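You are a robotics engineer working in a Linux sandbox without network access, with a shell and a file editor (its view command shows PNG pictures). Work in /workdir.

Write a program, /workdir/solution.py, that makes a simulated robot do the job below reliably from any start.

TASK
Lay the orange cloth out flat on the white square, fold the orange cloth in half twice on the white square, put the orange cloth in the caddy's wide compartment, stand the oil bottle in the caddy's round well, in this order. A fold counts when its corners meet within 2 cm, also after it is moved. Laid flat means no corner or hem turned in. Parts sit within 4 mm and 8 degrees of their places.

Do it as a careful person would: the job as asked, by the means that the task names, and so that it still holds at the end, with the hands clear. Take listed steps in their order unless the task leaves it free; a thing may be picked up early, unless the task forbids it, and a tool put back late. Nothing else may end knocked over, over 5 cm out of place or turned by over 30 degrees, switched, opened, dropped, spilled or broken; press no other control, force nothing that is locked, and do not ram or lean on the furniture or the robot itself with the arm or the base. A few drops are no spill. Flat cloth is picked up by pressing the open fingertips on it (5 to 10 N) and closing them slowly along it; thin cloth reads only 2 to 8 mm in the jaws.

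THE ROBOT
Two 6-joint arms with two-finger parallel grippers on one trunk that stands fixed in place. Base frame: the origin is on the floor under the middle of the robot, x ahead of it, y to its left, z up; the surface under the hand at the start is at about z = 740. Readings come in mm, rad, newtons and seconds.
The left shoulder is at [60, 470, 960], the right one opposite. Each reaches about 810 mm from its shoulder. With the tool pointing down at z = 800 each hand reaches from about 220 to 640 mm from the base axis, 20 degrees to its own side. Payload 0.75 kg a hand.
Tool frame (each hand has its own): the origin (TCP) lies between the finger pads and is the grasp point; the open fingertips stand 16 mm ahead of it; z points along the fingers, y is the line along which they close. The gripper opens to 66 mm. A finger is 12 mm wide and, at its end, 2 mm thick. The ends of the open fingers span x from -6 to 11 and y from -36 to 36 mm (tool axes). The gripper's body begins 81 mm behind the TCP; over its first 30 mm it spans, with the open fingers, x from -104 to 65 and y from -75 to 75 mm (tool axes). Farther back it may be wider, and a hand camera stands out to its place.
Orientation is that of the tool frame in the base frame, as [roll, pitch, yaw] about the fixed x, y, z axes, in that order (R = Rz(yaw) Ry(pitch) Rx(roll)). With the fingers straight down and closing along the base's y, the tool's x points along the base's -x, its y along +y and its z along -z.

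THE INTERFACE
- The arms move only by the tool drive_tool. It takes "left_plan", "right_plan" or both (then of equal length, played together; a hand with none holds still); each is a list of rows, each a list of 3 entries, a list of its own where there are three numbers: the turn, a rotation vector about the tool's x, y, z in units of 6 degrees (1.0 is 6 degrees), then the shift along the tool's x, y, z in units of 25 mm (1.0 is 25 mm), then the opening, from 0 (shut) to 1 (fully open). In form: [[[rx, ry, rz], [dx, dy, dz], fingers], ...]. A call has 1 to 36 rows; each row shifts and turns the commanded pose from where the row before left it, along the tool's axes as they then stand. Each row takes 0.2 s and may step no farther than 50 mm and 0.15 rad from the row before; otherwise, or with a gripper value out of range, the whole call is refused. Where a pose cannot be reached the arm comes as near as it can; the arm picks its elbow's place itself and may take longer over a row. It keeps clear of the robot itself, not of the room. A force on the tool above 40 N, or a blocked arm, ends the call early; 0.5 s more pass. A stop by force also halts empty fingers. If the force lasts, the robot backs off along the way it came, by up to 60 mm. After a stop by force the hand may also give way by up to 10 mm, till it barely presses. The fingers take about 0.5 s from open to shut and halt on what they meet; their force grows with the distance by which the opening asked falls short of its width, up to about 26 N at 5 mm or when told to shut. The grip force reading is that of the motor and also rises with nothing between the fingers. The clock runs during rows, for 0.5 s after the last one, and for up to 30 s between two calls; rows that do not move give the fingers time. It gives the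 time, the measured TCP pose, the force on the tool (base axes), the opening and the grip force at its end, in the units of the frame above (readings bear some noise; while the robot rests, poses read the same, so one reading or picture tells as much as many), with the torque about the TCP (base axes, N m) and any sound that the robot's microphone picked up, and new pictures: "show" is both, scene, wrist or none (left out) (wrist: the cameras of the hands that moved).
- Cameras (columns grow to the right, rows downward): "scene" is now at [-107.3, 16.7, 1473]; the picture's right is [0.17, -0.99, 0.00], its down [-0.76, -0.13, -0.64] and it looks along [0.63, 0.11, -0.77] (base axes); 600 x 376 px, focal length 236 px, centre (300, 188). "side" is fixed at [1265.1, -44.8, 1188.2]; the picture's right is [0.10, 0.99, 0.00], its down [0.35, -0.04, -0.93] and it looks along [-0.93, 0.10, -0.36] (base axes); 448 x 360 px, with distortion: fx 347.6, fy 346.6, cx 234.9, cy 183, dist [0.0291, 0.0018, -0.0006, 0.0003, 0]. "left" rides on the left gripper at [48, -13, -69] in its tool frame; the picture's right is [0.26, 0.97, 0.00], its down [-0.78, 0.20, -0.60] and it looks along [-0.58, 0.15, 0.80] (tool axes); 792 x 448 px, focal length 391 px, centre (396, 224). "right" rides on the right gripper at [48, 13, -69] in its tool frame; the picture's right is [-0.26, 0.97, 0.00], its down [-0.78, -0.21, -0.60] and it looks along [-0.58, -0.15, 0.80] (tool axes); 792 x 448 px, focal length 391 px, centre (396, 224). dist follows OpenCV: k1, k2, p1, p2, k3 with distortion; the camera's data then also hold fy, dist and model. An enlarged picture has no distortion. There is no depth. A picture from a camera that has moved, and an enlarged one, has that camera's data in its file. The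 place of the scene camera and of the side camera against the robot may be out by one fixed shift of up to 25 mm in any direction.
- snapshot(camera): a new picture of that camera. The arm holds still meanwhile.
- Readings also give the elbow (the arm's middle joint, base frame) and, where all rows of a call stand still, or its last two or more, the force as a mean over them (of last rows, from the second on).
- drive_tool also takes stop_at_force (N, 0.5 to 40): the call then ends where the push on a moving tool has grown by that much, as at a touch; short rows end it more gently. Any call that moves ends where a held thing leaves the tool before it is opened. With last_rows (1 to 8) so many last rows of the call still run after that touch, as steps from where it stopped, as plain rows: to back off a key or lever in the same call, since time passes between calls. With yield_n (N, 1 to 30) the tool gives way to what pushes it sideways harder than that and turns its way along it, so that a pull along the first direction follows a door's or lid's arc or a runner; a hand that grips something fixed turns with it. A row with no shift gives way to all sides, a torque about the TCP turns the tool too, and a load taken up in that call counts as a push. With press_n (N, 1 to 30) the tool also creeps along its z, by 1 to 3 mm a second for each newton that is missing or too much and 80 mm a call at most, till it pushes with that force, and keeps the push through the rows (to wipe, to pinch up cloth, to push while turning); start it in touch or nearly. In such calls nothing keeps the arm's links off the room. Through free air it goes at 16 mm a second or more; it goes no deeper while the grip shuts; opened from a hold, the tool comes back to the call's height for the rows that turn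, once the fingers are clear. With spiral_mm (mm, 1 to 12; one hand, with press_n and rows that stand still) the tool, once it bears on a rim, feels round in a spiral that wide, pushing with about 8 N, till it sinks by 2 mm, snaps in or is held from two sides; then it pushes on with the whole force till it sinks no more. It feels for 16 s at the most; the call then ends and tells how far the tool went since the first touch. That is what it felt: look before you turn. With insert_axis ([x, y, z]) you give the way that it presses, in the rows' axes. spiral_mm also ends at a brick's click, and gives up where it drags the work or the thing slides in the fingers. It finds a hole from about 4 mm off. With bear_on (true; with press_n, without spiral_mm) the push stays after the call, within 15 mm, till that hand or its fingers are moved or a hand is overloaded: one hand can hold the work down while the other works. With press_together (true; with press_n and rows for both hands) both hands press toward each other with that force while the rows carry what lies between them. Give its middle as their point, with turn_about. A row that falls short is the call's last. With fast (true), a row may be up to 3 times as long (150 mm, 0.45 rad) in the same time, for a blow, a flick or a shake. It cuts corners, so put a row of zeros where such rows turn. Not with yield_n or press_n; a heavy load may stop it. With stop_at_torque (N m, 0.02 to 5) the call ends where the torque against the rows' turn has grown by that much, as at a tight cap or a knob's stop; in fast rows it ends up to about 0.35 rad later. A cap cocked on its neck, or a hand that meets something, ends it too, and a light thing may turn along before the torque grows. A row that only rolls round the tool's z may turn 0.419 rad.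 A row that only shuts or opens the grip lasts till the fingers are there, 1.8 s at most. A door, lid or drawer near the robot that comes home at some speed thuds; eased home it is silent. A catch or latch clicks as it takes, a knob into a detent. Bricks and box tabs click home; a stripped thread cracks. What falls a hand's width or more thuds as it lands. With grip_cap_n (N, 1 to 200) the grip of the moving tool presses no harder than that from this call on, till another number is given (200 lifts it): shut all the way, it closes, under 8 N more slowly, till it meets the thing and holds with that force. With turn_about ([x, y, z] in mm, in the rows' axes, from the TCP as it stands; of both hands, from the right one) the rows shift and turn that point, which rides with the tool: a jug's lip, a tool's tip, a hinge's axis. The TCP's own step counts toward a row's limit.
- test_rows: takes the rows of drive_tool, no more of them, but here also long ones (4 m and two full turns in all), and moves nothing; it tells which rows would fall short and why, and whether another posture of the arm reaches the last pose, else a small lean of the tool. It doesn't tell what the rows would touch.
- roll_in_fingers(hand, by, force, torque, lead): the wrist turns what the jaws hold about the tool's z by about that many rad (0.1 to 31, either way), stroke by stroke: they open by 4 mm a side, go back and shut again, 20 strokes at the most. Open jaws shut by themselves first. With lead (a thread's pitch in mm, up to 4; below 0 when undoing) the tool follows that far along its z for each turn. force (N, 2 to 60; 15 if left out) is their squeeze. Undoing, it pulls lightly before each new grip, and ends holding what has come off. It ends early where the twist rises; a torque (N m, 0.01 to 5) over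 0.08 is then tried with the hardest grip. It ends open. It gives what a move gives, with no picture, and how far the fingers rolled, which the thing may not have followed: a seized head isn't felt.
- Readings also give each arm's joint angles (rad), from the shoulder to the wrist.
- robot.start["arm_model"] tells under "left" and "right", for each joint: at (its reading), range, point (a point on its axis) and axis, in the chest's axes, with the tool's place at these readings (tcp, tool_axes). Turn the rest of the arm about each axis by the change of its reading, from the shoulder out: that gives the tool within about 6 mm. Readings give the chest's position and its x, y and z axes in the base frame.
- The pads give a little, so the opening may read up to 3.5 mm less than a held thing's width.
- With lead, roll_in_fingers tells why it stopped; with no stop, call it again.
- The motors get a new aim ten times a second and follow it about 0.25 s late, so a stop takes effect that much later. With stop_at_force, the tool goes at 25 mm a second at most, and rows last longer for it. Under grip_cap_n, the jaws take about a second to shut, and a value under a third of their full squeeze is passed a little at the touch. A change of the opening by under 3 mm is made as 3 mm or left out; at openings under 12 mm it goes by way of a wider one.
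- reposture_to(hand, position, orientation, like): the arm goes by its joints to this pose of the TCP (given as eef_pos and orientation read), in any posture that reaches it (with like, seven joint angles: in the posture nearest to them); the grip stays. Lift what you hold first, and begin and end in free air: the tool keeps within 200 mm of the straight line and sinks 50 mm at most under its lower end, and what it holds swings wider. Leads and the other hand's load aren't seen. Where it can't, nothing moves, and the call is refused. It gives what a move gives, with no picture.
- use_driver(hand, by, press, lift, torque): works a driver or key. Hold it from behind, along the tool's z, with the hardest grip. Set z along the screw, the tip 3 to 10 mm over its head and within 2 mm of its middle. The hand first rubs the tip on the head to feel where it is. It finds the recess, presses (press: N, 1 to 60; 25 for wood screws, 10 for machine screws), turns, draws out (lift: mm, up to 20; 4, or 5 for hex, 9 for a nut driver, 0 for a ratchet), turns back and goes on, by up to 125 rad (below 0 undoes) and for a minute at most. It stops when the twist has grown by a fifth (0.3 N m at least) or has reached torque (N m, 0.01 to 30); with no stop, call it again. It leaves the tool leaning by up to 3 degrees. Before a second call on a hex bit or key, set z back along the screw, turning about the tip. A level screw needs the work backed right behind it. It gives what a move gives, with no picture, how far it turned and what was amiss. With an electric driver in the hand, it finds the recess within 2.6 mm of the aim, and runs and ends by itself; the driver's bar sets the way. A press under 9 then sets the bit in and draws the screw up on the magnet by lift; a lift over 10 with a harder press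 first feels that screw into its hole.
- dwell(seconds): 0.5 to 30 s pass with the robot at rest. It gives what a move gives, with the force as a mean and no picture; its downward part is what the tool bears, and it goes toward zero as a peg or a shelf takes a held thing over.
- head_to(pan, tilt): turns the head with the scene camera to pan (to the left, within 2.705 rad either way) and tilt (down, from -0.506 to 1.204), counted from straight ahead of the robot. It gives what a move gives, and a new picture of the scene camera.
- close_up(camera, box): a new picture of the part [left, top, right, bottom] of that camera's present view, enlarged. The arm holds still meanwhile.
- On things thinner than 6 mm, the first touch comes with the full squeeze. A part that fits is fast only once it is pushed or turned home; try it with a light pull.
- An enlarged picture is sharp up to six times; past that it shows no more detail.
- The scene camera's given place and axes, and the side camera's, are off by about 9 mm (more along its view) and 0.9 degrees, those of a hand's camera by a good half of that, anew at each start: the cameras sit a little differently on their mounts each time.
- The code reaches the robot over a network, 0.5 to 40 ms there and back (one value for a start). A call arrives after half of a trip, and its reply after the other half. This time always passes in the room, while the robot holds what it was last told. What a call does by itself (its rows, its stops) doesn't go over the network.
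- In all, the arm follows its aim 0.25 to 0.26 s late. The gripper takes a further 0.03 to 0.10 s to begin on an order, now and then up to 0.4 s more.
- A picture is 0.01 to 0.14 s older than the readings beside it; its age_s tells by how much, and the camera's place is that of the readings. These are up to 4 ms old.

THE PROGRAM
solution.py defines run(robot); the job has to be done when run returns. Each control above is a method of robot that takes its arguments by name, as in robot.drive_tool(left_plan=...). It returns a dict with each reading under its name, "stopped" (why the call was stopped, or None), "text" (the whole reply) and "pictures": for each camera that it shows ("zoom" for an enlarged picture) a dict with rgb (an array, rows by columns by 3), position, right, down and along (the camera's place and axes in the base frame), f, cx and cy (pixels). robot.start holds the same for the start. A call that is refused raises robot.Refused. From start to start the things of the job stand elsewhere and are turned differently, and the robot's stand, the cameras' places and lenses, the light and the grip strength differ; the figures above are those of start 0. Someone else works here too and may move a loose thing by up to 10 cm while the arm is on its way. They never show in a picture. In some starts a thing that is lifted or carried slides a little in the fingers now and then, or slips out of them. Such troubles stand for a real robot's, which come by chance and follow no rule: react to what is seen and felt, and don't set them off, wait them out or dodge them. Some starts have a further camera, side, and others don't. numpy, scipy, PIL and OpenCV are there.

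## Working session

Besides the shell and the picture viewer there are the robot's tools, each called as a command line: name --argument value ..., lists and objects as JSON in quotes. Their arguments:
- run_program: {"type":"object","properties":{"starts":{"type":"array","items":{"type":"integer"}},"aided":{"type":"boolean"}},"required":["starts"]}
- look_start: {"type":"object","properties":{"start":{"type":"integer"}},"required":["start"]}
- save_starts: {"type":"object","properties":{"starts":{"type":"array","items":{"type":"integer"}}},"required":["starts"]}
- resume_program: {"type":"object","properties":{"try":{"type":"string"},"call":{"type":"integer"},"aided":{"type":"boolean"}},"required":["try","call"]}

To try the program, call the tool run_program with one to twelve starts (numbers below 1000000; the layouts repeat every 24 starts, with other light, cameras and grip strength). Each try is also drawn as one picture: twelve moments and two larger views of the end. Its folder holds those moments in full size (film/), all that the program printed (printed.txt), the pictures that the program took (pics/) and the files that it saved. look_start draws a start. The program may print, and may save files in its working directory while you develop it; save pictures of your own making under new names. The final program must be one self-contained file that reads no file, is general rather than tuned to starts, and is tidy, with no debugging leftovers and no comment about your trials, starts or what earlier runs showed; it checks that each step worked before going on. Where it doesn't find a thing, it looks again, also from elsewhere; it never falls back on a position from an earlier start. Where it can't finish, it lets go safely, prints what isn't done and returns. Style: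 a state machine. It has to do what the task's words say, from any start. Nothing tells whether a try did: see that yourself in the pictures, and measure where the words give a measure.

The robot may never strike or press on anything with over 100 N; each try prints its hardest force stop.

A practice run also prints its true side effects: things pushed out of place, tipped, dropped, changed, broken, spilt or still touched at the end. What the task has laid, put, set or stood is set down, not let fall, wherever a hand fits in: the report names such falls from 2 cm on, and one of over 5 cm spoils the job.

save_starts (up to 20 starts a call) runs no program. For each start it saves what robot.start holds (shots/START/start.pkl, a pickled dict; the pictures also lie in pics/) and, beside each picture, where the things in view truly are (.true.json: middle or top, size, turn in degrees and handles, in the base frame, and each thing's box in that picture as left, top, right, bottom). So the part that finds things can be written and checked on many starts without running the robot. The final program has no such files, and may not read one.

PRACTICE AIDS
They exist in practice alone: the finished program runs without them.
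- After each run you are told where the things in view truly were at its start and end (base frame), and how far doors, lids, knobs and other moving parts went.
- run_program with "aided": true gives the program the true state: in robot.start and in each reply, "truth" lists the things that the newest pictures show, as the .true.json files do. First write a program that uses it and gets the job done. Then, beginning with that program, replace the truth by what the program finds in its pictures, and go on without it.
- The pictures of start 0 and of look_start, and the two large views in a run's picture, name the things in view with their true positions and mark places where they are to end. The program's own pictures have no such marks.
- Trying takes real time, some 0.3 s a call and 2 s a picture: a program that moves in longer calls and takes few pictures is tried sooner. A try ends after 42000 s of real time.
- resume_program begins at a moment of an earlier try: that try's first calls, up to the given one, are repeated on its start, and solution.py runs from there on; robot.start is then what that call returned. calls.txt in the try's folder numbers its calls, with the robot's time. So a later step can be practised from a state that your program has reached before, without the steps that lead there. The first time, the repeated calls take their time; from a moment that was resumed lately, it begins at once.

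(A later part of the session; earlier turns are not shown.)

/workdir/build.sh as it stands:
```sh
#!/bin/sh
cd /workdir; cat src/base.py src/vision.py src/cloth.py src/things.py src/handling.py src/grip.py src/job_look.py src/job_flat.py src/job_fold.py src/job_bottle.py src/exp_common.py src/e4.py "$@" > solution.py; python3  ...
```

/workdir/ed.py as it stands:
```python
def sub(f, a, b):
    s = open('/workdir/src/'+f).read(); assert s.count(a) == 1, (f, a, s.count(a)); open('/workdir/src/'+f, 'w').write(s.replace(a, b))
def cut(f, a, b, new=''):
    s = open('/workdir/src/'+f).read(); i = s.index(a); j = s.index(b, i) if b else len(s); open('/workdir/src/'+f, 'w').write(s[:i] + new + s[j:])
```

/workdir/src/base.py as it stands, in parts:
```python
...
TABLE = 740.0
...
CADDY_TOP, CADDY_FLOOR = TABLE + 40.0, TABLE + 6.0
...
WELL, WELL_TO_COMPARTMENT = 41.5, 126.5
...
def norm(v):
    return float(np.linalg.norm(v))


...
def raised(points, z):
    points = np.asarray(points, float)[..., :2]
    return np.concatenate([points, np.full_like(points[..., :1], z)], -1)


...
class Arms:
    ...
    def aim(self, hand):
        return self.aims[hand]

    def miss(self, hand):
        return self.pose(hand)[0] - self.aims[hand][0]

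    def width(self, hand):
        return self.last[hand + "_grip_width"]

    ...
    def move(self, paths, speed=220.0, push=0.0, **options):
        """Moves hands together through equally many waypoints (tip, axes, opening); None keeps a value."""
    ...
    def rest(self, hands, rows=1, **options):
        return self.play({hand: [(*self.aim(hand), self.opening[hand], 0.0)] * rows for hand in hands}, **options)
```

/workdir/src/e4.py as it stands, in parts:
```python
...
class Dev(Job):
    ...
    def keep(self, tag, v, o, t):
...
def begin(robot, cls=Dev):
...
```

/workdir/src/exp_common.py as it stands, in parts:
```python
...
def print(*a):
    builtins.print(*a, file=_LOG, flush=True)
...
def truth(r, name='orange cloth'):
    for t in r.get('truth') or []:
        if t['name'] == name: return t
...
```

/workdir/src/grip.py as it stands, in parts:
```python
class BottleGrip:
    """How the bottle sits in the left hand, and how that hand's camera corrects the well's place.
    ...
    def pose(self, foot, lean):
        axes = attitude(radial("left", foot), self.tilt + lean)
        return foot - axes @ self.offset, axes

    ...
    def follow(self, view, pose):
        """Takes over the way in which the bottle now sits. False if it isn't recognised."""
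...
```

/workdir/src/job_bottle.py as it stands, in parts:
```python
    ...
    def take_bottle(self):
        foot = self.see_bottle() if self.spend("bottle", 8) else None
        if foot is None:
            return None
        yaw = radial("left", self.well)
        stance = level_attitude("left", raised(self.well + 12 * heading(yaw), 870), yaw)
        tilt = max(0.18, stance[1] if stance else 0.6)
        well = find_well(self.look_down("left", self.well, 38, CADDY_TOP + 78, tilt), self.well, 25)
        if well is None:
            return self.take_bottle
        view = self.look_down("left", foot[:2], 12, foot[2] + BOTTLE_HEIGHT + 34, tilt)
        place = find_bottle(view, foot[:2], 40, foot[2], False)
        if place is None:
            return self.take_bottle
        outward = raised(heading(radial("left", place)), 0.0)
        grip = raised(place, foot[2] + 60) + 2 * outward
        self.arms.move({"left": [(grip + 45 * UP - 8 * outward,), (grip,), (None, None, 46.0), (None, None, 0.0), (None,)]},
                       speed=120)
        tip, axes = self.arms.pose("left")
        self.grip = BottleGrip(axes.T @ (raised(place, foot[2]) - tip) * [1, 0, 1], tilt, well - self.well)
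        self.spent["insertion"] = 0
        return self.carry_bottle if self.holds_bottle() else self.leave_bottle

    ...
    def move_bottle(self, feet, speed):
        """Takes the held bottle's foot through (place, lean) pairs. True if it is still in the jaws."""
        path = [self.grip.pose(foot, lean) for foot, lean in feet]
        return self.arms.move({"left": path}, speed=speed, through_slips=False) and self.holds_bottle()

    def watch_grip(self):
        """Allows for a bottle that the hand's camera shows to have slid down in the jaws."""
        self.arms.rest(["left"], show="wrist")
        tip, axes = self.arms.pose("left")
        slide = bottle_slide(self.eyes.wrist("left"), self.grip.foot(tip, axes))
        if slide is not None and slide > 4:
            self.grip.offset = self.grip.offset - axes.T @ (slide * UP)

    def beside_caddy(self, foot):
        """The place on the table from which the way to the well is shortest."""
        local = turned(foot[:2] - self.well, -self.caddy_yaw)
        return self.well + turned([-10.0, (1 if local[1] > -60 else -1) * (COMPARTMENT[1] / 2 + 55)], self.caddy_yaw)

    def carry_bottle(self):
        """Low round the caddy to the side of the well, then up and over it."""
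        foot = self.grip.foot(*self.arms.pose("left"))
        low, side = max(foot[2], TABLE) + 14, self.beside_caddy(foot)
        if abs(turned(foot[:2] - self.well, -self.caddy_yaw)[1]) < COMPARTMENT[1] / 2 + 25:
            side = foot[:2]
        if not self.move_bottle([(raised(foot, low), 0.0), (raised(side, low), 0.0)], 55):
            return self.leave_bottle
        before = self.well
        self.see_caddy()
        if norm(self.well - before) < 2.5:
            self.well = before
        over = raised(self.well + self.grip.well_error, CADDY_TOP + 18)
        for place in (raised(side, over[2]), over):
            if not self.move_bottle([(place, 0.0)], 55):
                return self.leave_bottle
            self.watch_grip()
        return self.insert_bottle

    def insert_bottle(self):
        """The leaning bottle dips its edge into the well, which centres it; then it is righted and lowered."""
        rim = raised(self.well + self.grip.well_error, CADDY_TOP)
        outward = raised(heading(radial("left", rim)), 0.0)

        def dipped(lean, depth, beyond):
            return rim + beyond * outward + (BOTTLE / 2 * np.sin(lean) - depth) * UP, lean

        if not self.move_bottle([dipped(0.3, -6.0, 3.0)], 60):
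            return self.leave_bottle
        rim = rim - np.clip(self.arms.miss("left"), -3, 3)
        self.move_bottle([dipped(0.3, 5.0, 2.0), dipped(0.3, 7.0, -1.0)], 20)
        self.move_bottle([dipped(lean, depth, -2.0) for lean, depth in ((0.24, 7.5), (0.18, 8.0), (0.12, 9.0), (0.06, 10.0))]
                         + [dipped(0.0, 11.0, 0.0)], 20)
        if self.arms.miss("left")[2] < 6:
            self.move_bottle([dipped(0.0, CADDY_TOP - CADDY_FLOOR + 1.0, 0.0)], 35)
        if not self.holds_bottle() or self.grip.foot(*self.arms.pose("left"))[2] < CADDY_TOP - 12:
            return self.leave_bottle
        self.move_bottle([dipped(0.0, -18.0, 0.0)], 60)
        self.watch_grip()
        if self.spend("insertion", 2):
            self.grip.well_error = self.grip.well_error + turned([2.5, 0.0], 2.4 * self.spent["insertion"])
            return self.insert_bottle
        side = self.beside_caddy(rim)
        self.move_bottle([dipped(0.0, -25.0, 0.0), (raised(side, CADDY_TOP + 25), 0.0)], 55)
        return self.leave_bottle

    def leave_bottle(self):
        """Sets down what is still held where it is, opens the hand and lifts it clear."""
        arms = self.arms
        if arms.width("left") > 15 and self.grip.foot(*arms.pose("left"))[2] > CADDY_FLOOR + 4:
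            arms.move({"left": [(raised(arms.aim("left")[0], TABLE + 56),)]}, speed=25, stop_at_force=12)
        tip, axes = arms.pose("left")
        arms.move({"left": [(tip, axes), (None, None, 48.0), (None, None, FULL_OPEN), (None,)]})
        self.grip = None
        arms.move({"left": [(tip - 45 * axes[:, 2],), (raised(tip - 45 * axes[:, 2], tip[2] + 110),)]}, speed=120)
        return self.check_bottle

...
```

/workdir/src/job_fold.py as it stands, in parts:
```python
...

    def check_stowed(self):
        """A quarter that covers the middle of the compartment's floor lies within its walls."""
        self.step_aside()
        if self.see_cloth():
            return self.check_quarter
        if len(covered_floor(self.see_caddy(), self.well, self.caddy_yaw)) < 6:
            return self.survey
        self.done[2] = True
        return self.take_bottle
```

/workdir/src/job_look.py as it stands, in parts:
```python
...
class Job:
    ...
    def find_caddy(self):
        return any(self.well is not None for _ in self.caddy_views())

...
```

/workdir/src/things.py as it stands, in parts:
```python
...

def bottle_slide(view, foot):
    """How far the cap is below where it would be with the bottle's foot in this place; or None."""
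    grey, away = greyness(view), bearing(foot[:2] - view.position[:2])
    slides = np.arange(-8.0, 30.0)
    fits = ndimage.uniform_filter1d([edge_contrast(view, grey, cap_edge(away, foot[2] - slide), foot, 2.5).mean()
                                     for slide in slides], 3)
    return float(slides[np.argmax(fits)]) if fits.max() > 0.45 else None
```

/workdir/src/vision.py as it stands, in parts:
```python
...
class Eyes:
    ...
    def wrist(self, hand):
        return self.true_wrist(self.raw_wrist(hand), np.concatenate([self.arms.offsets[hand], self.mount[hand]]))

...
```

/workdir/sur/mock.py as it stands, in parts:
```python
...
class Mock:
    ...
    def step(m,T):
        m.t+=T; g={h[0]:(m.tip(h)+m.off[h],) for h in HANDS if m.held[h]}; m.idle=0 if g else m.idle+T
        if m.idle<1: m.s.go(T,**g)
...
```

```bash
cd /workdir; for d in runs/04[45]_start*; do echo -n "$d "; sed -n '/## insert_bottle/,$p' $d/log.txt | grep "move_bottle<insert" | head -4 | sed 's/.*lag\(\[[^]]*\]\) F\(\[[^]]*\]\).*/\1/' | tr '\n' ' '; echo; done; cat src/handling.py
```

```text
runs/044_start29 
runs/044_start30 [-0.7 -0.8 -1.6] [-1.4 -0.1 -0.6] [-2.5  0.4 -1.4] [-1.1  0.2  0.1] 
runs/044_start31 [-2.2 -0.4 -3.2] [-1.4 -0.9 -1.3] [-2.5  0.  -2. ] [-1.8  0.6 -2. ] 
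runs/044_start33 [-0.3 -0.4 -5. ] [ 0.9 -1.5 -4.3] [-1.  -0.9 -3. ] [-0.6 -0.4 -0.4] 
runs/044_start34 [-0.3 -2.2 -4.3] [1.6 0.4 1.1] [-2.2 -0.1 -1.5] [-1.9 -1.1  1. ] 
runs/044_start35 [-1.6 -2.8 -1.4] [-0.5 -1.9  0.9] [-2.2 -1.4 -0. ] [-1.5 -1.7 -0.9] 
runs/044_start36 [-2.6 -1.5 -4.8] [-0.8 -0.3  0.4] [-1.6 -0.7 -2. ] [-1.6 -0.2 -1.7] 
runs/044_start38 [-1.  -2.4 -2.3] [ 0.8 -1.8  0.9] [-1.2 -1.6  0.2] [-0.4 -1.4 -0.1] 
runs/044_start39 [-0.9 -1.3 -0.8] [ 1.1 -1.   1.8] [-1.3  0.6  0.1] [-1.   0.6  0.5] 
runs/044_start44 
runs/044_start45 [ 0.4  0.9 -3.7] [ 3.8 -0.3 -0.1] [ 1.   0.5 -1.8] [ 1.2  0.3 -1.5] 
runs/044_start46 [-1.  -2.5 -2.4] [-0.2 -1.2  0.6] [-2.2 -1.6 -1.8] [-0.6 -1.3  0.3] 
runs/045_start24 [-1.7  0.6 -2. ] [-0.5  0.7 -1. ] [-2.7  0.5 -1.6] [-2.8  0.5 -0.6] 
runs/045_start25 [-2.1  0.1 -3.7] [-1.5 -0.2 -1.8] [-2.  -0.4 -1.3] [-1.2 -0.3 -1.2] 
runs/045_start26 [-1.2 -1.4 -4.5] [-1.   0.3 -3.4] [-2.1  0.1 -2. ] [-1.8 -0.  -1.1] 
runs/045_start27 [ 2.3 -0.  -6. ] [ 3.7 -0.5 -4. ] [ 0.6  0.2 -4.3] [ 1.4  0.4 -2.7] 
runs/045_start28 [-0.4  0.8 -2.1] [ 0.7  0.8 -1.5] [-1.6  0.5 -0.4] [-1.8  0.8 -0.5] 
runs/045_start32 [-1.8 -0.7 -0.9] [ 0.7 -0.4  2. ] [-1.5  0.2 -0.1] [-1.   0.9  2.7] 
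runs/045_start37 [-3.5 -0.3 -2.6] [-2.3 -0.2  1.6] [-3.6  0.2 -1. ] [-3.1  0.3  2.6] 
runs/045_start40 [-2.5 -4.  -3.8] [-1.6 -3.5 -3. ] [-2.9 -2.6 -2.7] [-1.7 -2.7 -2.1] 
runs/045_start41 [-2.  -0.7 -4.1] [-1.1 -0.  -3. ] [-2.   0.1 -2. ] [-1.7  0.1 -1.7] 
runs/045_start42 [-1.7  2.5 -3.3] [-1.1  2.7  0.3] [-2.9  2.3 -1.6] [-2.1  2.  -0.7] 
runs/045_start43 [ 0.6 -1.2 -5. ] [ 1.4 -0.3 -2.9] [-0.8  0.4 -2.3] [ 0.7  0.2 -0.4] 
runs/045_start47 [-1.5 -3.3 -5.1] [ 0.4 -1.7  0.8] [ 0.2 -0.4  3.3] [ 9.7 -3.7 25.2] 


# ---------------------------------------------------------------- handling cloth

PRESS = 9.0  # newtons
SCOOP_LEAN = 0.75
CREEP = 1.4 * UP  # a row that doesn't move at all would wait for the fingers


class Pinch:
    """Where a hand is to pinch: the outer finger's spot, the way from it to the inner finger, and the opening.

    The inner finger stays put while the jaws shut, unless the pinch is centred. Partner is the other hand's place,
    and thickness is what the jaws read at least when they have a good hold.
    """

    def __init__(self, hand, outer, inward, opening, centred=False, partner=None, stance=None, thickness=1.45):
        self.hand, self.opening, self.centred, self.thickness = hand, opening, centred, thickness
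        self.middle = outer + unit(inward) * opening / 2
        outward = heading(radial(hand, self.middle))
        utmost = self.middle + outward * (6.0 + max(0.0, outward @ unit(inward)) * opening / 2 * (not centred))
        self.stance = stance or level_attitude(hand, raised(utmost, TABLE), bearing(inward) + np.pi / 2, partner)
        if self.middle[0] < STAND_FRONT + 7 + 0.1 * abs(self.middle[1] - SHOULDER[hand][1]):
            self.stance = None
        if self.stance:
            self.yaw, self.tilt = self.stance
            self.axes = attitude(self.yaw, self.tilt)
            self.sign = np.sign(self.axes[:2, 1] @ inward)
            self.line = self.sign * self.axes[:2, 1]
            self.askew = abs(float(cross2(self.line, unit(inward))))

    @classmethod
    def at_tip(cls, hand, tip, partner=None, opening=30.0):
        """A small bite of a tip, along its middle line; a larger one would crease it for good."""
        return cls(hand, tip.place - 2.0 * tip.inward, tip.inward, opening, partner=partner)

    @classmethod
    def along_hem(cls, hand, place, along, inside, inset, opening, centred=False):
        """A pleat across a hem, with both fingers on the cloth even where the jaws can't be set parallel to it."""
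        across = turned(unit(along), np.pi / 2)
        across *= np.sign(across @ inside)
        pinch = cls(hand, place - opening / 2 * unit(along) + inset * across, along, opening, centred)
        if pinch.stance:
            pinch.middle = pinch.middle + across * max(0.0, pinch.askew * opening / 2 - 2.0)
        return pinch

    def touch(self):
        """The tool's tip when the fingers touch down."""
        pad = np.clip(2.5 + 20 * self.tilt, -4.0, 9.0)
        return raised(self.middle - pad * self.axes[:2, 0], touch_height(self.axes))

    def face_about(self):
        """The same pinch with the hand turned by half a turn."""
        self.yaw, self.tilt, self.sign = wrapped(self.yaw + np.pi), -self.tilt, -self.sign
        self.axes = attitude(self.yaw, self.tilt)

    def rolled(self, angle):
        """The axes with the outer finger raised by this angle."""
        return spin(angle * raised(turned(self.line, np.pi / 2), 0.0)) @ self.axes

    def widen(self, more):
        self.opening += more
        if not self.centred:
            self.middle = self.middle + self.line * (more / 2 + 3.0)


def leant(axes, toward, angle):
    """The axes with the fingers swung toward a level direction."""
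    return spin(angle * np.cross(-UP, raised(unit(toward[:2]), 0.0))) @ axes


def leaning(hand, tip, yaw, toward, angle):
    """Axes that lean by up to this angle: less where the arm's reach would bring the gripper down to the table."""
    for part in np.linspace(1, 0, 11):
        axes = leant(attitude(yaw), toward, part * angle)
        if -within_reach(hand, tip, axes)[2, 2] > np.cos(0.87):
            break
    return axes


def touch_height(axes):
    return TABLE + 0.5 + 9.0 * norm(axes[:2, 2])


class Handler:
    """The hands' moves with the cloth."""

    def __init__(self, arms):
        self.arms = arms
        self.held = {}

    def holds(self, *hands):
        return all(hand in self.held and 0.7 < self.arms.width(hand) < 14 for hand in hands)

    def hover(self, spots):
        """Steers the tips till they stand right above their spots. Gives the aims that this took."""
        aims = dict(spots)
        for _ in range(3):
            self.arms.move({hand: [(aim + 7 * UP,)] for hand, aim in aims.items()}, speed=60)
            off = {hand: raised(self.arms.pose(hand)[0] - spot, 0.0) for hand, spot in spots.items()}
            if max(map(norm, off.values())) < 0.9:
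                break
            aims = {hand: aims[hand] - 0.8 * np.clip(off[hand], -6, 6) for hand in spots}
        return aims

    def press_on(self, spots):
        """From just above, sets each tip on its spot and presses. Gives the poses that keep up the push."""
        arms = self.arms
        arms.play({hand: [(spot + height * UP, arms.aim(hand)[1], arms.opening[hand], push)
                          for height, push in ((4.0, 0.0), (0.5, 0.0), (0.0, PRESS))] for hand, spot in spots.items()})
        return {hand: (raised(spot, arms.pose(hand)[0][2] - 0.5), arms.aim(hand)[1]) for hand, spot in spots.items()}

    def shut_on(self, pinches):
        spots = {p.hand: p.touch() for p in pinches}
        poses, tracks = self.press_on(self.hover(spots) if pinches[0].centred else spots), {}
        for p in pinches:
            tip, axes = poses[p.hand]
            slide = 0.0 if p.centred else p.sign / 2
            tracks[p.hand] = [(tip + slide * (p.opening - width) * axes[:, 1] + CREEP * (0.5 - row % 2), axes, width, PRESS)
                              for row, width in enumerate((*np.linspace(p.opening, 13.0, 6)[1:], 0.0, 0.0), 1)]
            self.held[p.hand] = p
        self.arms.play(tracks)

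    def pinch(self, pinches):
        """Presses the open fingertips on the cloth and shuts them. True if every hand then holds some."""
        arms = self.arms
        if not arms.move({p.hand: [(p.touch() + 80 * UP, p.axes, p.opening),
                                   (p.touch() + 40 * UP,), (p.touch() + 12 * UP,)] for p in pinches}):
            return False
        self.shut_on(pinches)
        missed = [p for p in pinches if arms.width(p.hand) < p.thickness]
        if missed:
            for p in missed:
                p.widen(10.0)
            arms.move({p.hand: [(arms.aim(p.hand)[0] + UP, None, 20.0), (arms.aim(p.hand)[0] + 2 * UP, None, p.opening),
                                (arms.aim(p.hand)[0] + 20 * UP,), (p.touch() + 16 * UP,)] for p in missed})
            self.shut_on(missed)
        return self.holds(*(p.hand for p in pinches))

    def let_go(self, hands, sweep=(0.0, 0.0), floor=TABLE):
        """Opens the jaws close above the floor and lifts them; a sweep lays over the flap that stood in them."""
        arms, paths = self.arms, {}
        high = [hand for hand in hands if self.holds(hand) and arms.aim(hand)[0][2] > floor + 25]
        for nearer in (0.0, 0.2, 0.2) if high else ():
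            places = {hand: arms.aim(hand)[0] + nearer * (SHOULDER[hand] - arms.aim(hand)[0]) for hand in high}
            if arms.move({hand: [(raised(place, floor + 18),)] for hand, place in places.items()}, speed=120):
                break
        for hand in hands:
            tip = arms.aim(hand)[0]
            away = tip + raised(sweep, 0.0)
            paths[hand] = [(tip + CREEP, None, 16.0), (tip, None, 16.0 if any(sweep) else 36.0),
                           (tip + CREEP,), (away,), (away + 45 * UP,)]
            self.held.pop(hand, None)
        arms.move(paths, speed=110)

    def drag(self, strokes):
        """Presses the fingertips on the cloth and slides it: (from, to) for each hand. False if out of reach."""
        stances = {hand: level_attitude(hand, raised(max(ends, key=lambda p: norm(p - SHOULDER[hand][:2])), TABLE),
                                        radial(hand, ends[1]), strokes[OTHER[hand]][1]) for hand, ends in strokes.items()}
        if not all(stances.values()):
            return False
        arms = self.arms
        axes = {hand: attitude(*stance) for hand, stance in stances.items()}
        spots = {hand: raised(strokes[hand][0], touch_height(axes[hand])) for hand in strokes}
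        if not arms.move({hand: [(spot + 70 * UP, axes[hand], 16.0), (spot + 12 * UP,)] for hand, spot in spots.items()}):
            return False
        poses = self.press_on(spots)
        lags = {hand: np.zeros(2) for hand in strokes}
        longest = max(norm(end - start) for start, end in strokes.values())
        for share in (min(1.0, 14.0 / longest), min(1.0, 30.0 / longest), 1.0):
            places = {hand: start + share * (end - start) for hand, (start, end) in strokes.items()}
            if not arms.move({hand: [(raised(places[hand] - lags[hand], poses[hand][0][2]),)] for hand in strokes}, 70, PRESS):
                break
            lags = {hand: np.clip(arms.miss(hand)[:2], -12, 12) for hand in strokes}
        arms.move({hand: [(arms.aim(hand)[0] + 45 * UP,)] for hand in strokes}, speed=110)
        return True

    def stroke(self, pinches, steps):
        """The inner finger pins the cloth while the outer one goes through (opening, height above the cloth) steps."""
        arms = self.arms

        def pose(p, pin, width, lift):
            return pin + raised(-p.line * width / 2, lift / 2), p.rolled(lift / width), width

        pins = {p.hand: p.touch() + raised(p.line * p.opening / 2, 0.0) for p in pinches}
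        starts = {p.hand: pose(p, pins[p.hand], *steps[0]) for p in pinches}
        if not arms.move({hand: [(tip + 70 * UP, axes, width), (tip + 35 * UP,), (tip + 12 * UP,)]
                          for hand, (tip, axes, width) in starts.items()}):
            return
        pressed = self.press_on({hand: start[0] for hand, start in starts.items()})
        arms.play({p.hand: [(*pose(p, pins[p.hand] + pressed[p.hand][0] - starts[p.hand][0], *step), PRESS)
                            for step in steps[1:]] for p in pinches})
        arms.move({p.hand: [(arms.aim(p.hand)[0] + 50 * UP,)] for p in pinches}, speed=130)

    def smooth(self, pinches):
        """A pinch backward: the outer finger skims over the corner and unfolds what lies on top of it."""
        self.stroke(pinches, list(zip(np.linspace(13.0, FULL_OPEN, 9), np.linspace(2.6, 0.8, 9))))

    def slip_off(self, hands):
        """Opens the leaning jaws and draws them back off the cloth."""
        paths = {}
        for hand in hands:
            tip, axes = self.arms.aim(hand)
            paths[hand] = [(tip + CREEP, None, 16.0), (tip, None, 26.0), (tip - 25 * axes[:, 2], None, 30.0),
                           (tip - 40 * axes[:, 2] + 25 * UP,)]
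            self.held.pop(hand, None)
        self.arms.move(paths, speed=110)

    @staticmethod
    def trail(length, travel, slack=20.0, last=6.0):
        """(distance, height) of a hand that lays hanging cloth down: level at first, so that its end trails."""
        laid = min(25 + slack, 0.3 * length)
        return [(0.0, length + slack), (travel - length + laid - 10, length - laid), (travel - 25, last + 12), (travel, last)]

    def lay_kite(self, start, end):
        """Hangs the cloth from the right hand and draws it out on the table. True if the hand still holds it."""
        arms = self.arms
        tip, upright = arms.aim("right")[0], attitude(bearing(end - start) + np.pi / 2)
        arms.move({"right": [(raised(tip[:2] + 25 * self.held["right"].line, TABLE + 90),)]})
        if self.holds("right"):
            arms.move({"right": [(raised((tip[:2] + start) / 2, TABLE + 380), upright), (raised(start, TABLE + 445), upright)]})
            self.put_down({"right": [(raised(start + gone * unit(end - start), TABLE + height), upright)
                                     for gone, height in self.trail(392.0, norm(end - start), 32.0, 14.0)]})
        return self.holds("right")

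    def put_down(self, paths, speed=200.0):
        self.arms.move(paths, speed=speed)

    def lay(self, start, end, length, span, ease=16.0, by_corners=False):
        """Both hands lift the cloth till it hangs by this length, stretch it across the way and lay it from start to end.

        Jaws that hold corners turn with them, which keeps the hem between them from rolling over, and end leaning.
        True if both hands still hold the cloth.
        """
        arms = self.arms
        tips = {hand: arms.pose(hand)[0][:2] for hand in HANDS}
        middle, line = (tips["left"] + tips["right"]) / 2, tips["left"] - tips["right"]
        turn = wrapped(np.pi / 2 - bearing(line))
        yaws = {hand: radial(hand, tips[hand]) + wrapped(bearing(arms.aim(hand)[1][:2, 1]) - np.pi / 2 - radial(hand, tips[hand]))
                for hand in HANDS}
        way = np.sign(end[0] - start[0])
        twists = {hand: by_corners * (0.7 * way * SIDE[hand] - wrapped(yaws[hand] - bearing(line), np.pi)) for hand in HANDS}

        def waypoint(hand, place, height, share, width, twisted=0.0):
            half = SIDE[hand] * width / 2 * heading(bearing(line) + share * turn)
            tip = raised(place + half, TABLE + height)
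            yaw = yaws[hand] + share * turn + twisted * twists[hand]
            yaw = np.clip(yaw, radial(hand, tip) - 2.6, radial(hand, tip) + 2.6)
            return tip, attitude(yaw, lean_from(place - half, tip, yaw))

        arms.move({hand: [(raised(tips[hand] - SIDE[hand] * ease / 2 * unit(line), TABLE + 45),)] for hand in HANDS})
        if not self.holds(*HANDS):
            return False
        lift, down = {}, {}
        for hand in HANDS:
            lift[hand] = [waypoint(hand, middle + share * (start - middle), np.interp(share, [0.0, 0.8], [90.0, length + 35]),
                                   share, norm(line) - ease, share / 2) for share in np.linspace(0, 1, 6)]
            lift[hand].append(waypoint(hand, start, length + 35, 1.0, span, 0.5))
            down[hand] = [waypoint(hand, start + gone * unit(end - start), height, 1.0, span, twisted)
                          for (gone, height), twisted in zip(self.trail(length, norm(end - start)), (0.5, 0.7, 1.0, 1.0))]
            tip, axes = down[hand][-1]
            yaw = bearing(axes[:2, 1]) - np.pi / 2
            if by_corners:
                inward = heading(-SIDE[hand] * (2.0 if way > 0 else 0.6))
                ends = [tip + raised([-way * back, 0], up) for (tip, _), back, up in zip(down[hand][-2:], (35, 14), (55, 26))]
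                down[hand][-2:] = [(tip, leaning(hand, tip, yaw, inward, lean)) for tip, lean in zip(ends, (0.6, 0.8))]
                continue
            stance = extension(hand, tip, axes) > WRIST_REACH and level_attitude(hand, raised(tip, TABLE), yaw)
            if stance:
                axes = attitude(*stance) @ spin(np.pi * UP * (abs(wrapped(stance[0] - yaw)) > np.pi / 2))
            down[hand][-2:] = [(tip + 9 * norm(axes[:2, 2]) * UP, axes) for tip, _ in down[hand][-2:]]
        arms.move(lift)
        self.put_down(down)
        return self.holds(*HANDS)

    def fan(self, target):
        """The left hand carries its end of a strip's spine over to the other end, and lets go there.

        It first peels the strip back along the diagonal, then circles the spine's middle, so the flap is never slack.
        Held high, the flap doesn't drag the lower half along. At last the fingers lean toward the flap, so that its
        two layers lie as they will once they are free.
        """
        arms = self.arms
        start = arms.pose("left")[0][:2]
        along = unit(target - start)
        across = turned(along, np.pi / 2)
        pivot = (start + target) / 2 - 17 * across
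        yaw = wrapped(bearing(arms.aim("left")[1][:2, 1]) - np.pi / 2)

        def mirrored(angle, height, share=1.0, lean=0.0):
            normal = turned(along, angle)
            place = start + 2 * share * normal * ((pivot - start) @ normal)
            tip = raised(place - (share == 1) * unit(place - pivot) * max(height - 35, 0) ** 1.5 / 14, TABLE + height)
            return tip, leaning("left", tip, yaw - share * (np.pi - 2 * angle), turned(across, 2 * angle), lean)

        peel = [mirrored(np.pi / 4, height, share) for share, height in ((0.15, 35.0), (0.5, 75.0), (1.0, 55.0))]
        circle = [mirrored(angle, np.interp(angle, [0.0, 0.05, 0.55, np.pi / 4], [15.0, 65.0, 65.0, 55.0]),
                           lean=np.interp(angle, [np.pi / 8, np.pi / 4], [0.7, 0.0]))
                  for angle in (*np.linspace(np.pi / 4, 0, 9)[1:-1], 0.05, 0.0)]
        arms.move({"left": peel + circle}, speed=110)
        self.slip_off(["left"])

    def scoop(self, place, inward):
        """The left hand leans till its lower finger slides under a fold. True if it then holds all the layers.

        That finger lifts the fold up to the other one; an upper finger that came down would drag the top layer back.
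        """
        arms, opening = self.arms, 46.0
        axes = leant(attitude(bearing(inward) + np.pi / 2), inward, SCOOP_LEAN)
        axes = within_reach("left", raised(place, TABLE + 12), axes)
        to_middle = axes[:, 1] * np.sign(axes[2, 1]) * opening / 2

        def tip(gone, height):
            return raised(place + gone * inward, TABLE + 1.6 + height) + to_middle

        if not arms.move({"left": [(tip(-30, 110), axes, opening), (tip(-30, 70),), (tip(-22, 25),), (tip(-18, 10),)]}):
            return False
        level = (self.press_on({"left": tip(-16, 0)})["left"][0] - tip(-16, 0))[2] + 1.0
        arms.move({"left": [(tip(-16, level + 0.5),), (tip(9, level),)]}, speed=45)
        arms.move({"left": [(tip(15, level + 14),)]}, speed=45)
        shares = (0.16, 0.32, 0.48, 0.64, 0.8, 1.0, 1.0)
        arms.play({"left": [(tip(15 + 14 * share, level + 14 + 12 * share) + CREEP * (row % 2), axes,
                             (opening - 41 * share) * (share < 1), 0.0) for row, share in enumerate(shares, 1)]})
        self.held["left"] = None
        return self.holds("left") and arms.width("left") > 3.0
```

```bash
cd /workdir; cat > /tmp/e.py <<'EOF'
from ed import *
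sub('job_bottle.py','''        tip, axes = self.arms.pose("left")
        self.grip = BottleGrip(axes.T @ (raised(place, foot[2]) - tip) * [1, 0, 1], tilt, well - self.well)
''','''        self.arms.rest(["left"], show="wrist")
        self.grip = BottleGrip(raised(place, foot[2]), tilt, well - self.well, self.eyes.wrist("left"), self.arms.pose("left"))
''')
cut('job_bottle.py','    def watch_grip(self):','    def beside_caddy','''    def watch_grip(self):
        """Allows for a bottle that has moved in the jaws. False if it isn't recognised there."""
        self.arms.rest(["left"], show="wrist")
        return self.grip.follow(self.eyes.wrist("left"), self.arms.pose("left"))

''')
sub('job_bottle.py','''        if not self.move_bottle([(raised(foot, low), 0.0), (raised(side, low), 0.0)], 55):
            return self.leave_bottle
''','''        if not (self.move_bottle([(raised(foot, low), 0.0), (raised(side, low), 0.0)], 55) and self.watch_grip()):
            return self.leave_bottle
''')
sub('job_bottle.py','''        self.move_bottle([dipped(lean, depth, -2.0) for lean, depth in ((0.24, 7.5), (0.18, 8.0), (0.12, 9.0), (0.06, 10.0))]
                         + [dipped(0.0, 11.0, 0.0)], 20)
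        if self.arms.miss("left")[2] < 6:
''','''        self.move_bottle([dipped(lean, depth, -2.0) for lean, depth in ((0.24, 7.5), (0.18, 8.0), (0.12, 9.0), (0.06, 10.0))]
                         + [dipped(0.0, 11.0, 0.0), dipped(0.0, 18.0, 0.0)], 20)
        if self.arms.miss("left")[2] < 6:
''')
sub('job_bottle.py','''        if arms.width("left") > 15 and self.grip.foot(*arms.pose("left"))[2] > CADDY_FLOOR + 4:
            arms.move({"left": [(raised(arms.aim("left")[0], TABLE + 56),)]}, speed=25, stop_at_force=12)
''','''        if arms.width("left") > 15 and self.grip.foot(*arms.pose("left"))[2] > CADDY_FLOOR + 4:
            self.watch_grip()
            foot = self.grip.foot(*arms.pose("left"))
            if foot[2] > CADDY_TOP - 12 or norm(foot[:2] - self.well) > WELL:
                self.move_bottle([(foot, 0.0)], 40)
            arms.move({"left": [self.grip.pose(raised(foot, TABLE - 3), 0.0)]}, speed=25, stop_at_force=12)
''')
s=open('src/things.py').read(); i=s.index('\n\ndef bottle_slide'); open('src/things.py','w').write(s[:i])
s=open('src/e4.py').read()
a=s.index('    def watch_grip(self):'); b=s.index('    def check_stowed')
s=s[:a]+'''    def watch_grip(self):
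        ok = super().watch_grip(); v = self.eyes.wrist('left'); g = self.grip; foot = g.foot(*self.arms.pose('left')); b = truth(self.arms.last, 'oil bottle')
        print('   GRIP foot', foot, ok, 'changed', g.offset - g.first[0], 'swing %.2f' % (g.tilt - g.first[1]), 'well_error', g.well_error, b and {k: b[k] for k in b if k in ('top', 'middle', 'centre')}); self.keep('grip', v, None, None); return ok
'''+s[b:]
open('src/e4.py','w').write(s)
EOF
python3 /tmp/e.py; tail -c 200 src/things.py; cat src/job_flat.py src/job_fold.py src/r28.py; cat mk.sh build.sh
```

```text
aximum(fit, 0) * np.maximum(edge_contrast(view, brown, body, places, gap).mean(1), 0))
        return fit

    place, peak = best_place(score, around, reach)
    return place if peak > 0.45 else None

    # ------------------------------------------------------------ states that lay the cloth flat

    def survey(self):
        """Looks at the free cloth and picks the next step from how open it lies."""
        self.done = [False] * len(self.STEPS)
        self.park(wide=False)
        cloth = self.see_cloth()
        if cloth is None:
            return self.search_cloth
        sheet = Sheet(cloth)
        slack = 1.0 + 0.1 * np.clip(self.spent["lay"] - 4, 0, 4)
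        turned_in = sheet.cuts > TURNED_IN * slack
        curled = [k for k in NEAR if sheet.cuts[k] > CURLED * slack ** 2]
        if self.lies_spread():
            rounds, before, self.cuts = self.spent["smooth"], self.cuts, sheet.cuts
            self.flaps = [k for k in range(4) if turned_in[k] and (rounds <= 1 or sheet.cuts[k] < before[k] - 3)
                          or rounds == 0 and (k in FAR or k in curled)]
            if self.flaps and self.spend("smooth", 4):
                return self.smooth_corners
        if not turned_in.any() and not curled and self.lies_open(1.4 * slack):
            if self.lies_open(slack) and self.lies_on_square():
                self.done[0] = True
                return self.fold_once
            if self.spend("tug", 2):
                return self.tug
        if cloth.area > 0.58 * CLOTH ** 2 and self.spent["hem"] < (6 if cloth.area > 0.85 * CLOTH ** 2 else 3):
            return self.take_hem
        return self.take_tip

    def lies_spread(self):
        """Whether nothing but corners is turned in."""
        sheet = Sheet(self.cloth)
        return self.cloth.area > 0.93 * CLOTH ** 2 and sheet.fill > 0.94 and max(sheet.waviness) < 30

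    def lies_open(self, slack):
        """Whether the outline is a full rectangle with straight sides."""
        sheet = Sheet(self.cloth)
        return (self.cloth.area > (1.02 - 0.035 * slack) * CLOTH ** 2 and sheet.fill > 1 - 0.015 * slack
                and max(sheet.waviness) < 9 * slack and abs(sheet.sides[0] - sheet.sides[2]) < 12 * slack)

    def lies_on_square(self):
        return np.abs(self.cloth.points - self.square).max() < SQUARE / 2 + 1 and abs(Sheet(self.cloth).yaw) < 0.13

    def flat_place(self):
        """Where the open cloth is best laid: on the square, as near to the hands' common reach as that allows."""
        return self.square + np.clip([470.0, 0.0] - self.square, [-22, -18], [22, 18])

    def corner_pinches(self, sheet, pair, insets, opening):
        """For the left and the right corner of a pair, as far as insets names them and the hands reach them."""
        pinches = [Pinch(hand, sheet.corners[k] + insets[k] * sheet.inward[k], sheet.inward[k], opening, partner=sheet.corners[other])
                   for hand, k, other in zip(HANDS, pair, pair[::-1]) if k in insets]
        pinches = [pinch for pinch in pinches if self.on_table(pinch)]
        if pinches:
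            self.park([hand for hand in HANDS if hand not in (pinch.hand for pinch in pinches)], wide=False)
        return pinches

    def smooth_corners(self):
        """A corner that has been pinched stays folded over until a finger has pressed it flat."""
        sheet = Sheet(self.cloth)
        insets = {k: max(-3.0, min(2 * sheet.gaps[k] - 42, sheet.gaps[k] - 4)) for k in self.flaps}
        for pair in (NEAR, FAR):
            pinches = self.corner_pinches(sheet, pair, insets, FULL_OPEN)
            if pinches:
                self.handler.smooth(pinches)
        return self.survey

    def slide_to(self, place):
        """Two fingertips near the leading corners slide the open cloth to a place and pull it straight."""
        sheet = Sheet(self.cloth)
        ahead = 1.0 if place[0] > sheet.middle[0] else -1.0
        for behind, inside in ((32.0, 18.0), (45.0, 15.0), (60.0, 13.0), (80.0, 13.0), (110.0, 13.0)):
            strokes = {}
            for hand, index in zip(HANDS, FAR if ahead > 0 else NEAR):
                inset = np.array([ahead * behind, SIDE[hand] * inside])
                goal = place + np.array([ahead * np.mean(sheet.sides[::2]), SIDE[hand] * (sheet.sides[2 - int(ahead)] + 8)]) / 2
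                strokes[hand] = (sheet.corners[index] - turned(inset, sheet.yaw), goal - inset)
            if self.handler.drag(strokes):
                return True
        return False

    def tug(self):
        return self.survey if self.slide_to(self.flat_place()) else self.take_hem

    def take_tip(self):
        """The right hand takes the likeliest corner and draws the cloth out by it."""
        self.park()
        cloth = self.see_cloth()
        if cloth is None:
            return self.search_cloth
        tips = [(corner_odds(self.view, cloth, tip) + self.random.uniform(0.0, 0.3), tip) for tip in cloth.tips]
        tips += [(-9.0, Tip(point, unit(cloth.middle - point))) for point in cloth.points[::20]]
        choices = []
        for odds, tip in tips:
            pinch = Pinch.at_tip("right", tip, opening=30.0 + 8.0 * min(self.spent["miss"], 2))
            if self.on_table(pinch):
                again = any(norm(tip.place - spot) < 50 for spot in self.just_held)
                choices.append((odds - 0.5 * pinch.tilt - 2.0 * pinch.askew - 2.5 * again, pinch))
        self.just_held, self.spent["hem"] = [], 0
        if not choices:
            return self.fetch
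        pinch = max(choices, key=lambda choice: choice[0])[1]
        start = np.array([max(335.0, self.square[0] - 225), min(self.square[1] + 240, 175.0)])
        if self.handler.pinch([pinch]) and self.handler.lay_kite(start, start + 540 * heading(-1.36)):
            self.spent["miss"] = self.spent["tail"] = self.spent["apex"] = 0
            return self.take_tail
        self.spent["miss"] += 1
        self.handler.let_go(["right"])
        return self.take_tip

    def search_cloth(self):
        """Cloth that the scene camera doesn't show on the table is looked for in the caddy, and with the hands' cameras."""
        if not self.spend("search", 4):
            return None
        self.park()
        if self.see_cloth():
            return self.survey
        spots = covered_floor(self.see_caddy(), self.well, self.caddy_yaw) if self.find_caddy() else []
        if spots:
            return self.bring(Pinch("left", np.mean(spots, 0) - [0, 20], [0, 1], 40.0), 190.0)
        for hand, offset in (("left", (0, 100)), ("right", (-100, -250)), ("right", (100, -350))):
            self.cloth = orange_outline(self.look_down(hand, self.square + offset, 0.0, TABLE + 300, 0.55), self.square)
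            self.park([hand])
            if self.cloth:
                return self.fetch
        return None

    def fetch(self):
        """Cloth with no tip in the right hand's reach is taken anywhere by its edge, with either hand."""
        cloth = self.cloth
        pinches = [Pinch(hand, point, cloth.middle - point, 40.0) for point in cloth.points[::10] for hand in HANDS]
        pinches = [pinch for pinch in pinches if self.on_table(pinch)]
        if not pinches or not self.spend("fetch", 4):
            return None
        return self.bring(min(pinches, key=lambda pinch: pinch.tilt + pinch.askew + abs(pinch.middle[1]) / 500), 40.0)

    def bring(self, pinch, height):
        """Takes the cloth by this pinch to where both hands reach it."""
        if pinch.stance and self.handler.pinch([pinch]):
            self.arms.move({pinch.hand: [(raised(pinch.middle, TABLE + height),), (np.array([400.0, -60.0, TABLE + height]),)]})
        self.handler.let_go([pinch.hand])
        return self.take_tip

    def drop_anchor(self):
        self.just_held = [self.arms.pose("right")[0][:2]]
        self.handler.let_go(list(self.handler.held) or ["right"])
        return self.take_tip

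    def take_tail(self):
        """The left hand takes the hem near the far end; stretched between the hands, the cloth hangs as a triangle."""
        cloth = self.see_cloth()
        if cloth is None:
            return self.drop_anchor
        anchor = self.arms.pose("right")[0][:2]
        reaches = np.linalg.norm(cloth.points - anchor, axis=1)
        index = int(np.argmax(reaches))
        tail, choices = cloth.points[index], []
        for way in (1, -1):
            steps = int(np.clip(cloth.edge_from(index, way)[2] - 26, 46, 80) / Outline.STEP)
            before, spot, after = cloth.points[(index + way * steps + np.array([-9, 0, 9])) % len(reaches)]
            pinch = Pinch.along_hem("left", spot, way * (after - before), turned(after - before, np.pi / 2), 9.0, 36.0)
            spread = abs(cross2(unit(spot - tail), unit(anchor - tail)))
            if self.on_table(pinch) and spread > 0.4:
                choices.append((min(spread, 0.75) + steps / 100 - 0.2 * pinch.tilt, pinch))
        if not choices or reaches.max() < 352 - 14 * min(self.spent["short"], 3):
            self.spent["short"] += 1
            return self.drop_anchor
        if not self.handler.pinch([max(choices, key=lambda choice: choice[0])[1]]):
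            self.handler.let_go(["left"])
            self.park(["left"])
            return self.take_tail if self.spend("tail", 3) else self.drop_anchor
        span = norm(self.arms.pose("left")[0][:2] - anchor) + 5
        start = np.array([max(275.0, self.square[0] - 275), min(self.square[1] + 185, 175.0) - span / 2])
        if not self.handler.lay(start, start + [335, 0], 240.0, span):
            self.handler.let_go(HANDS)
            return self.survey
        self.handler.let_go(["left"])
        return self.take_apex

    def take_apex(self):
        """The triangle's apex is a neighbour of the held corner; by these two the cloth hangs open."""
        self.park(["left"], wide=False)
        cloth = self.see_cloth()
        if cloth is None or not self.handler.holds("right"):
            return self.drop_anchor
        anchor = self.arms.pose("right")[0][:2]
        apex = cloth.farthest(cloth.points @ heading(np.pi + 0.25))
        pinch = Pinch.at_tip("left", apex, anchor)
        if not (self.on_table(pinch) and 205 < norm(apex.place - anchor) < 335):
            return self.drop_anchor
        if not self.handler.pinch([pinch]):
            self.handler.let_go(["left"])
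            return self.take_apex if self.spend("apex", 3) else self.drop_anchor
        return self.lay_toward

    def take_hem(self):
        """Both hands take the two soundest neighbouring corners of the roughly spread cloth, to turn it over by them.

        What was tucked under then lies on top. Corners that have been held stay curled up a little. That does no harm
        at the far hem, which is folded inside, so the last lay is one away from the robot, by the near corners.
        """
        sheet, choices = Sheet(self.cloth), []
        is_spread = self.lies_spread()
        tips = sheet.tips
        if is_spread:
            tips = [Tip(corner + gap * inward, inward) if cut > TURNED_IN else tip
                    for tip, corner, inward, gap, cut in zip(tips, sheet.corners, sheet.inward, sheet.gaps, sheet.cuts)]
        flaws = 6.0 * np.maximum(sheet.skews - 0.06, 0.0) + np.clip(sheet.cuts - TURNED_IN, 0.0, 9.0) / 3
        for pair, liking in ((NEAR, 0.7 * is_spread), (FAR, 0.0), ((2, 3), -0.4), ((0, 1), -0.4)):
            left, right = (tips[k] for k in pair)
            line = left.place - right.place
            pinches = [Pinch.at_tip("left", left, right.place), Pinch.at_tip("right", right, left.place)]
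            clean = left.cornerness + right.cornerness
            if (all(map(self.on_table, pinches)) and 205 < norm(line) < 335 and unit(line)[1] > -0.25
                    and (clean > 1.2 or self.cloth.area > 0.75 * CLOTH ** 2)):
                again = sum(norm(tip.place - spot) < 60 for tip in (left, right) for spot in self.just_held)
                value = liking - flaws[list(pair)].sum() - max(280 - norm(line), 0) / 20 - sum(0.2 * p.tilt + p.askew for p in pinches)
                if not is_spread:
                    value += 0.3 * clean - 0.2 * again + self.random.uniform(0, 0.4)
                choices.append((value, pair, pinches))
        if not choices:
            return self.take_tip
        self.spent["hem"] += 1
        _, pair, pinches = max(choices, key=lambda choice: choice[0])
        if not self.handler.pinch(pinches):
            self.handler.let_go(HANDS)
            return self.survey
        return self.lay_toward if pair == FAR else self.lay_away

    def held_span(self):
        """How far apart the hands have to be to stretch the hem between them."""
        span = norm(self.arms.pose("left")[0] - self.arms.pose("right")[0])
        return span + np.clip(276 - span, 3, 16)

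    def farthest(self, reach):
        """How far ahead both hands get with the held hem, when each stays within this reach of its shoulder."""
        aside = SHOULDER["left"][1] + abs(self.flat_place()[1]) - self.held_span() / 2
        return SHOULDER["left"][0] + np.sqrt(reach ** 2 - aside ** 2)

    def lay_toward(self):
        end = max(np.clip(self.square[0] - 155, 287.0, 315.0), self.square[0] - TABLE_FRONT + 35)
        return self.lay_open(min(end + 375, self.farthest(745.0)), end)

    def lay_away(self):
        nearest = max(STAND_FRONT + 30, self.square[0] - TABLE_FRONT - 20)
        end = min(max(self.flat_place()[0] + CLOTH / 2, nearest + 345), self.farthest(705.0))
        return self.lay_open(max(end - 375, nearest), end)

    def lay_open(self, start, end):
        """Hung by two corners, the cloth falls open; it is laid down so that the free hem trails."""
        y = self.flat_place()[1]
        laid = self.handler.lay(np.array([start, y]), np.array([end, y]), 288.0, self.held_span(), by_corners=True)
        self.just_held = [self.arms.pose(hand)[0][:2] for hand in HANDS]
        if laid:
            self.handler.slip_off(HANDS)
        else:
            self.handler.let_go(HANDS)
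        self.spent["lay"] += 1
        self.spent["tug"] = self.spent["smooth"] = 0
        return self.survey

    # ------------------------------------------------------------ states that fold the cloth and put it away

    def fold_once(self):
        """Lifted by the middles of its side hems, the cloth hangs in half; it is laid down so, spine first."""
        arms, corners = self.arms, Sheet(self.cloth).corners
        pinches = []
        for hand, near, far in (("left", 3, 2), ("right", 0, 1)):
            middle = (corners[near] + corners[far]) / 2
            pinches.append(Pinch.along_hem(hand, middle, corners[far] - corners[near], self.cloth.middle - middle, 11.0, 40.0, True))
        if not all(map(self.on_table, pinches)):
            return self.take_hem
        if pinches[0].yaw < 0:
            pinches[0].face_about()  # the left hand needs half a turn to the right for the second fold
        if not self.handler.pinch(pinches):
            self.handler.let_go(HANDS)
            return self.survey
        self.inset = self.cloth.depth(arms.pose("left")[0])
        span = norm(arms.pose("left")[0] - arms.pose("right")[0])
        room = (SQUARE - np.mean(Sheet(self.cloth).sides[1::2])) / 2 - 8
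        end = np.array([max(self.square[0] - 166, 345.0 if self.square[1] > -30 else 0.0),
                        self.square[1] + np.clip(60 - self.square[1], -room, room)])
        if not self.handler.lay(end + [200, 0], end, 132.0, span + 2, ease=4.0):
            self.handler.let_go(HANDS)
            return self.survey
        self.spine_end = arms.pose("right")[0][:2]
        self.handler.let_go(["right"], sweep=(-22.0, 0.0))
        return self.fold_twice

    def fold_twice(self):
        """The left hand, which has kept its hold, folds the strip's left half onto the right one."""
        self.park(["right"])
        sheet = Sheet(self.cloth) if self.see_cloth() else None
        start = self.arms.pose("left")[0][:2]
        along = unit(self.spine_end - start)
        edge = sheet and crossing((start, along), (sheet.corners[0], unit(sheet.corners[1] - sheet.corners[0])))
        if edge is None or norm(edge - self.spine_end) > 35 or not 125 < sheet.sides[0] < 175:
            self.handler.let_go(["left"])
            return self.survey
        self.handler.fan(edge + turned([7.0 - self.inset, -2.0], bearing(along)))
        return self.check_quarter

    def check_quarter(self):
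        self.step_aside()
        if self.see_cloth() is None:
            return self.survey
        sides = Sheet(self.cloth).sides
        if sides.min() < 130 or sides.max() > 185:
            return self.survey
        self.done[1] = True
        return self.take_spine

    def take_spine(self):
        """The left hand takes the middle of the last fold, which faces the caddy and wraps all the layers."""
        if not self.find_caddy() or not self.spend("spine", 8):
            return None
        corners = Sheet(self.cloth).corners
        if not self.handler.scoop(corners[2:].mean(0), turned(unit(corners[2] - corners[3]), -np.pi / 2)):
            self.handler.slip_off(["left"])
            return self.check_quarter
        return self.stow_cloth

    def stow_cloth(self):
        """Trailing behind the hand, the folded cloth slides over the caddy's wall and sinks into the compartment.

        The hand rights itself on the way, since a leaning gripper would reach as far as the bottle.
        """
        arms = self.arms
        tip, axes = arms.aim("left")
        arms.move({"left": [(raised(tip[:2] - 30 * unit(axes[:2, 2]), TABLE + 38),)]}, speed=110)
        middle, way = self.well - WELL_TO_COMPARTMENT * heading(self.caddy_yaw), heading(self.caddy_yaw + np.pi / 2)
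        path = ((-175, 75, SCOOP_LEAN), (-40, 75, 0.6), (20, 62, 0.3), (62, 34, 0.08))
        self.handler.put_down({"left": [(raised(middle + gone * way, TABLE + height), leant(attitude(self.caddy_yaw), -way, lean))
                                        for gone, height, lean in path]}, 110)
        self.handler.let_go(["left"], floor=CADDY_FLOOR + 6)
        return self.check_stowed

    def check_stowed(self):
        """A quarter that covers the middle of the compartment's floor lies within its walls."""
        self.step_aside()
        if self.see_cloth():
            return self.check_quarter
        if len(covered_floor(self.see_caddy(), self.well, self.caddy_yaw)) < 6:
            return self.survey
        self.done[2] = True
        return self.take_bottle
def rel(J, tag):
    if not J.t or not hasattr(J, 'ids'): return
    C = TC(J); print('REL', tag, {n: (C[k] - C[J.ids['Br']]).round().astype(int).tolist() for n, k in J.ids.items() if n != 'Br'}, 'max', int(max(norm(C[i] - C[j]) for i in range(4) for j in range(i))))
class Exp(Dev):
    def fold_once(self):
        C = TC(self); r = np.argsort(C[:, 1])[:2]; l = np.argsort(C[:, 1])[2:]; r = r[np.argsort(C[r, 0])]; l = l[np.argsort(C[l, 0])]
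        self.ids = dict(Br=r[0], Tr=r[1], Tl=l[1], Bl=l[0]); return super().fold_once()
    def spread(self):
        super().spread(); rel(self, self.tag)
    def fold_twice(self):
        self.tag = 'check_half'; return super().fold_twice()
    def check_quarter(self):
        s = super().check_quarter()
        if self.cloth is not None:
            sh = Sheet(self.cloth); self.zoom('quarter_z', sh.middle, (200, 230))
        return s
def run(robot):
    J = begin(robot, Exp); A = J.arms; state = J.survey if getattr(robot, "flat", False) else J.take_tip
    while state and (A.last['time_s'] < 400 or J.done[0]):
        state = step(J, state)
    print('END', state, A.last['time_s'], J.done)
#!/bin/sh
# mk.sh RUN_FOLDER src/rN.py : builds a resume program with that run's calibration
cd /workdir; echo "ST = $(grep -m1 STATE runs/$1/log.txt | cut -c7-)" > /tmp/st.py; shift; ./build.sh /tmp/st.py "$@"
#!/bin/sh
cd /workdir; cat src/base.py src/vision.py src/cloth.py src/things.py src/handling.py src/grip.py src/job_look.py src/job_flat.py src/job_fold.py src/job_bottle.py src/exp_common.py src/e4.py "$@" > solution.py; python3 -m py_compile solution.py
```

```bash
cd /workdir; cat > src/r39.py <<'EOF'
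def run(robot):
    J = begin(robot); A = J.arms; J.find_caddy(); state = J.take_bottle
    while state and A.last['time_s'] < 200:
        state = step(J, state)
    print('END', state, A.last['time_s'], J.done)
EOF
./build.sh src/r28.py; timeout 500 python3 sur/mock.py 3 flat | tail -5 | cut -c1-200; ./build.sh src/r39.py
```

```text
done 3 403.1999999999882 156
```

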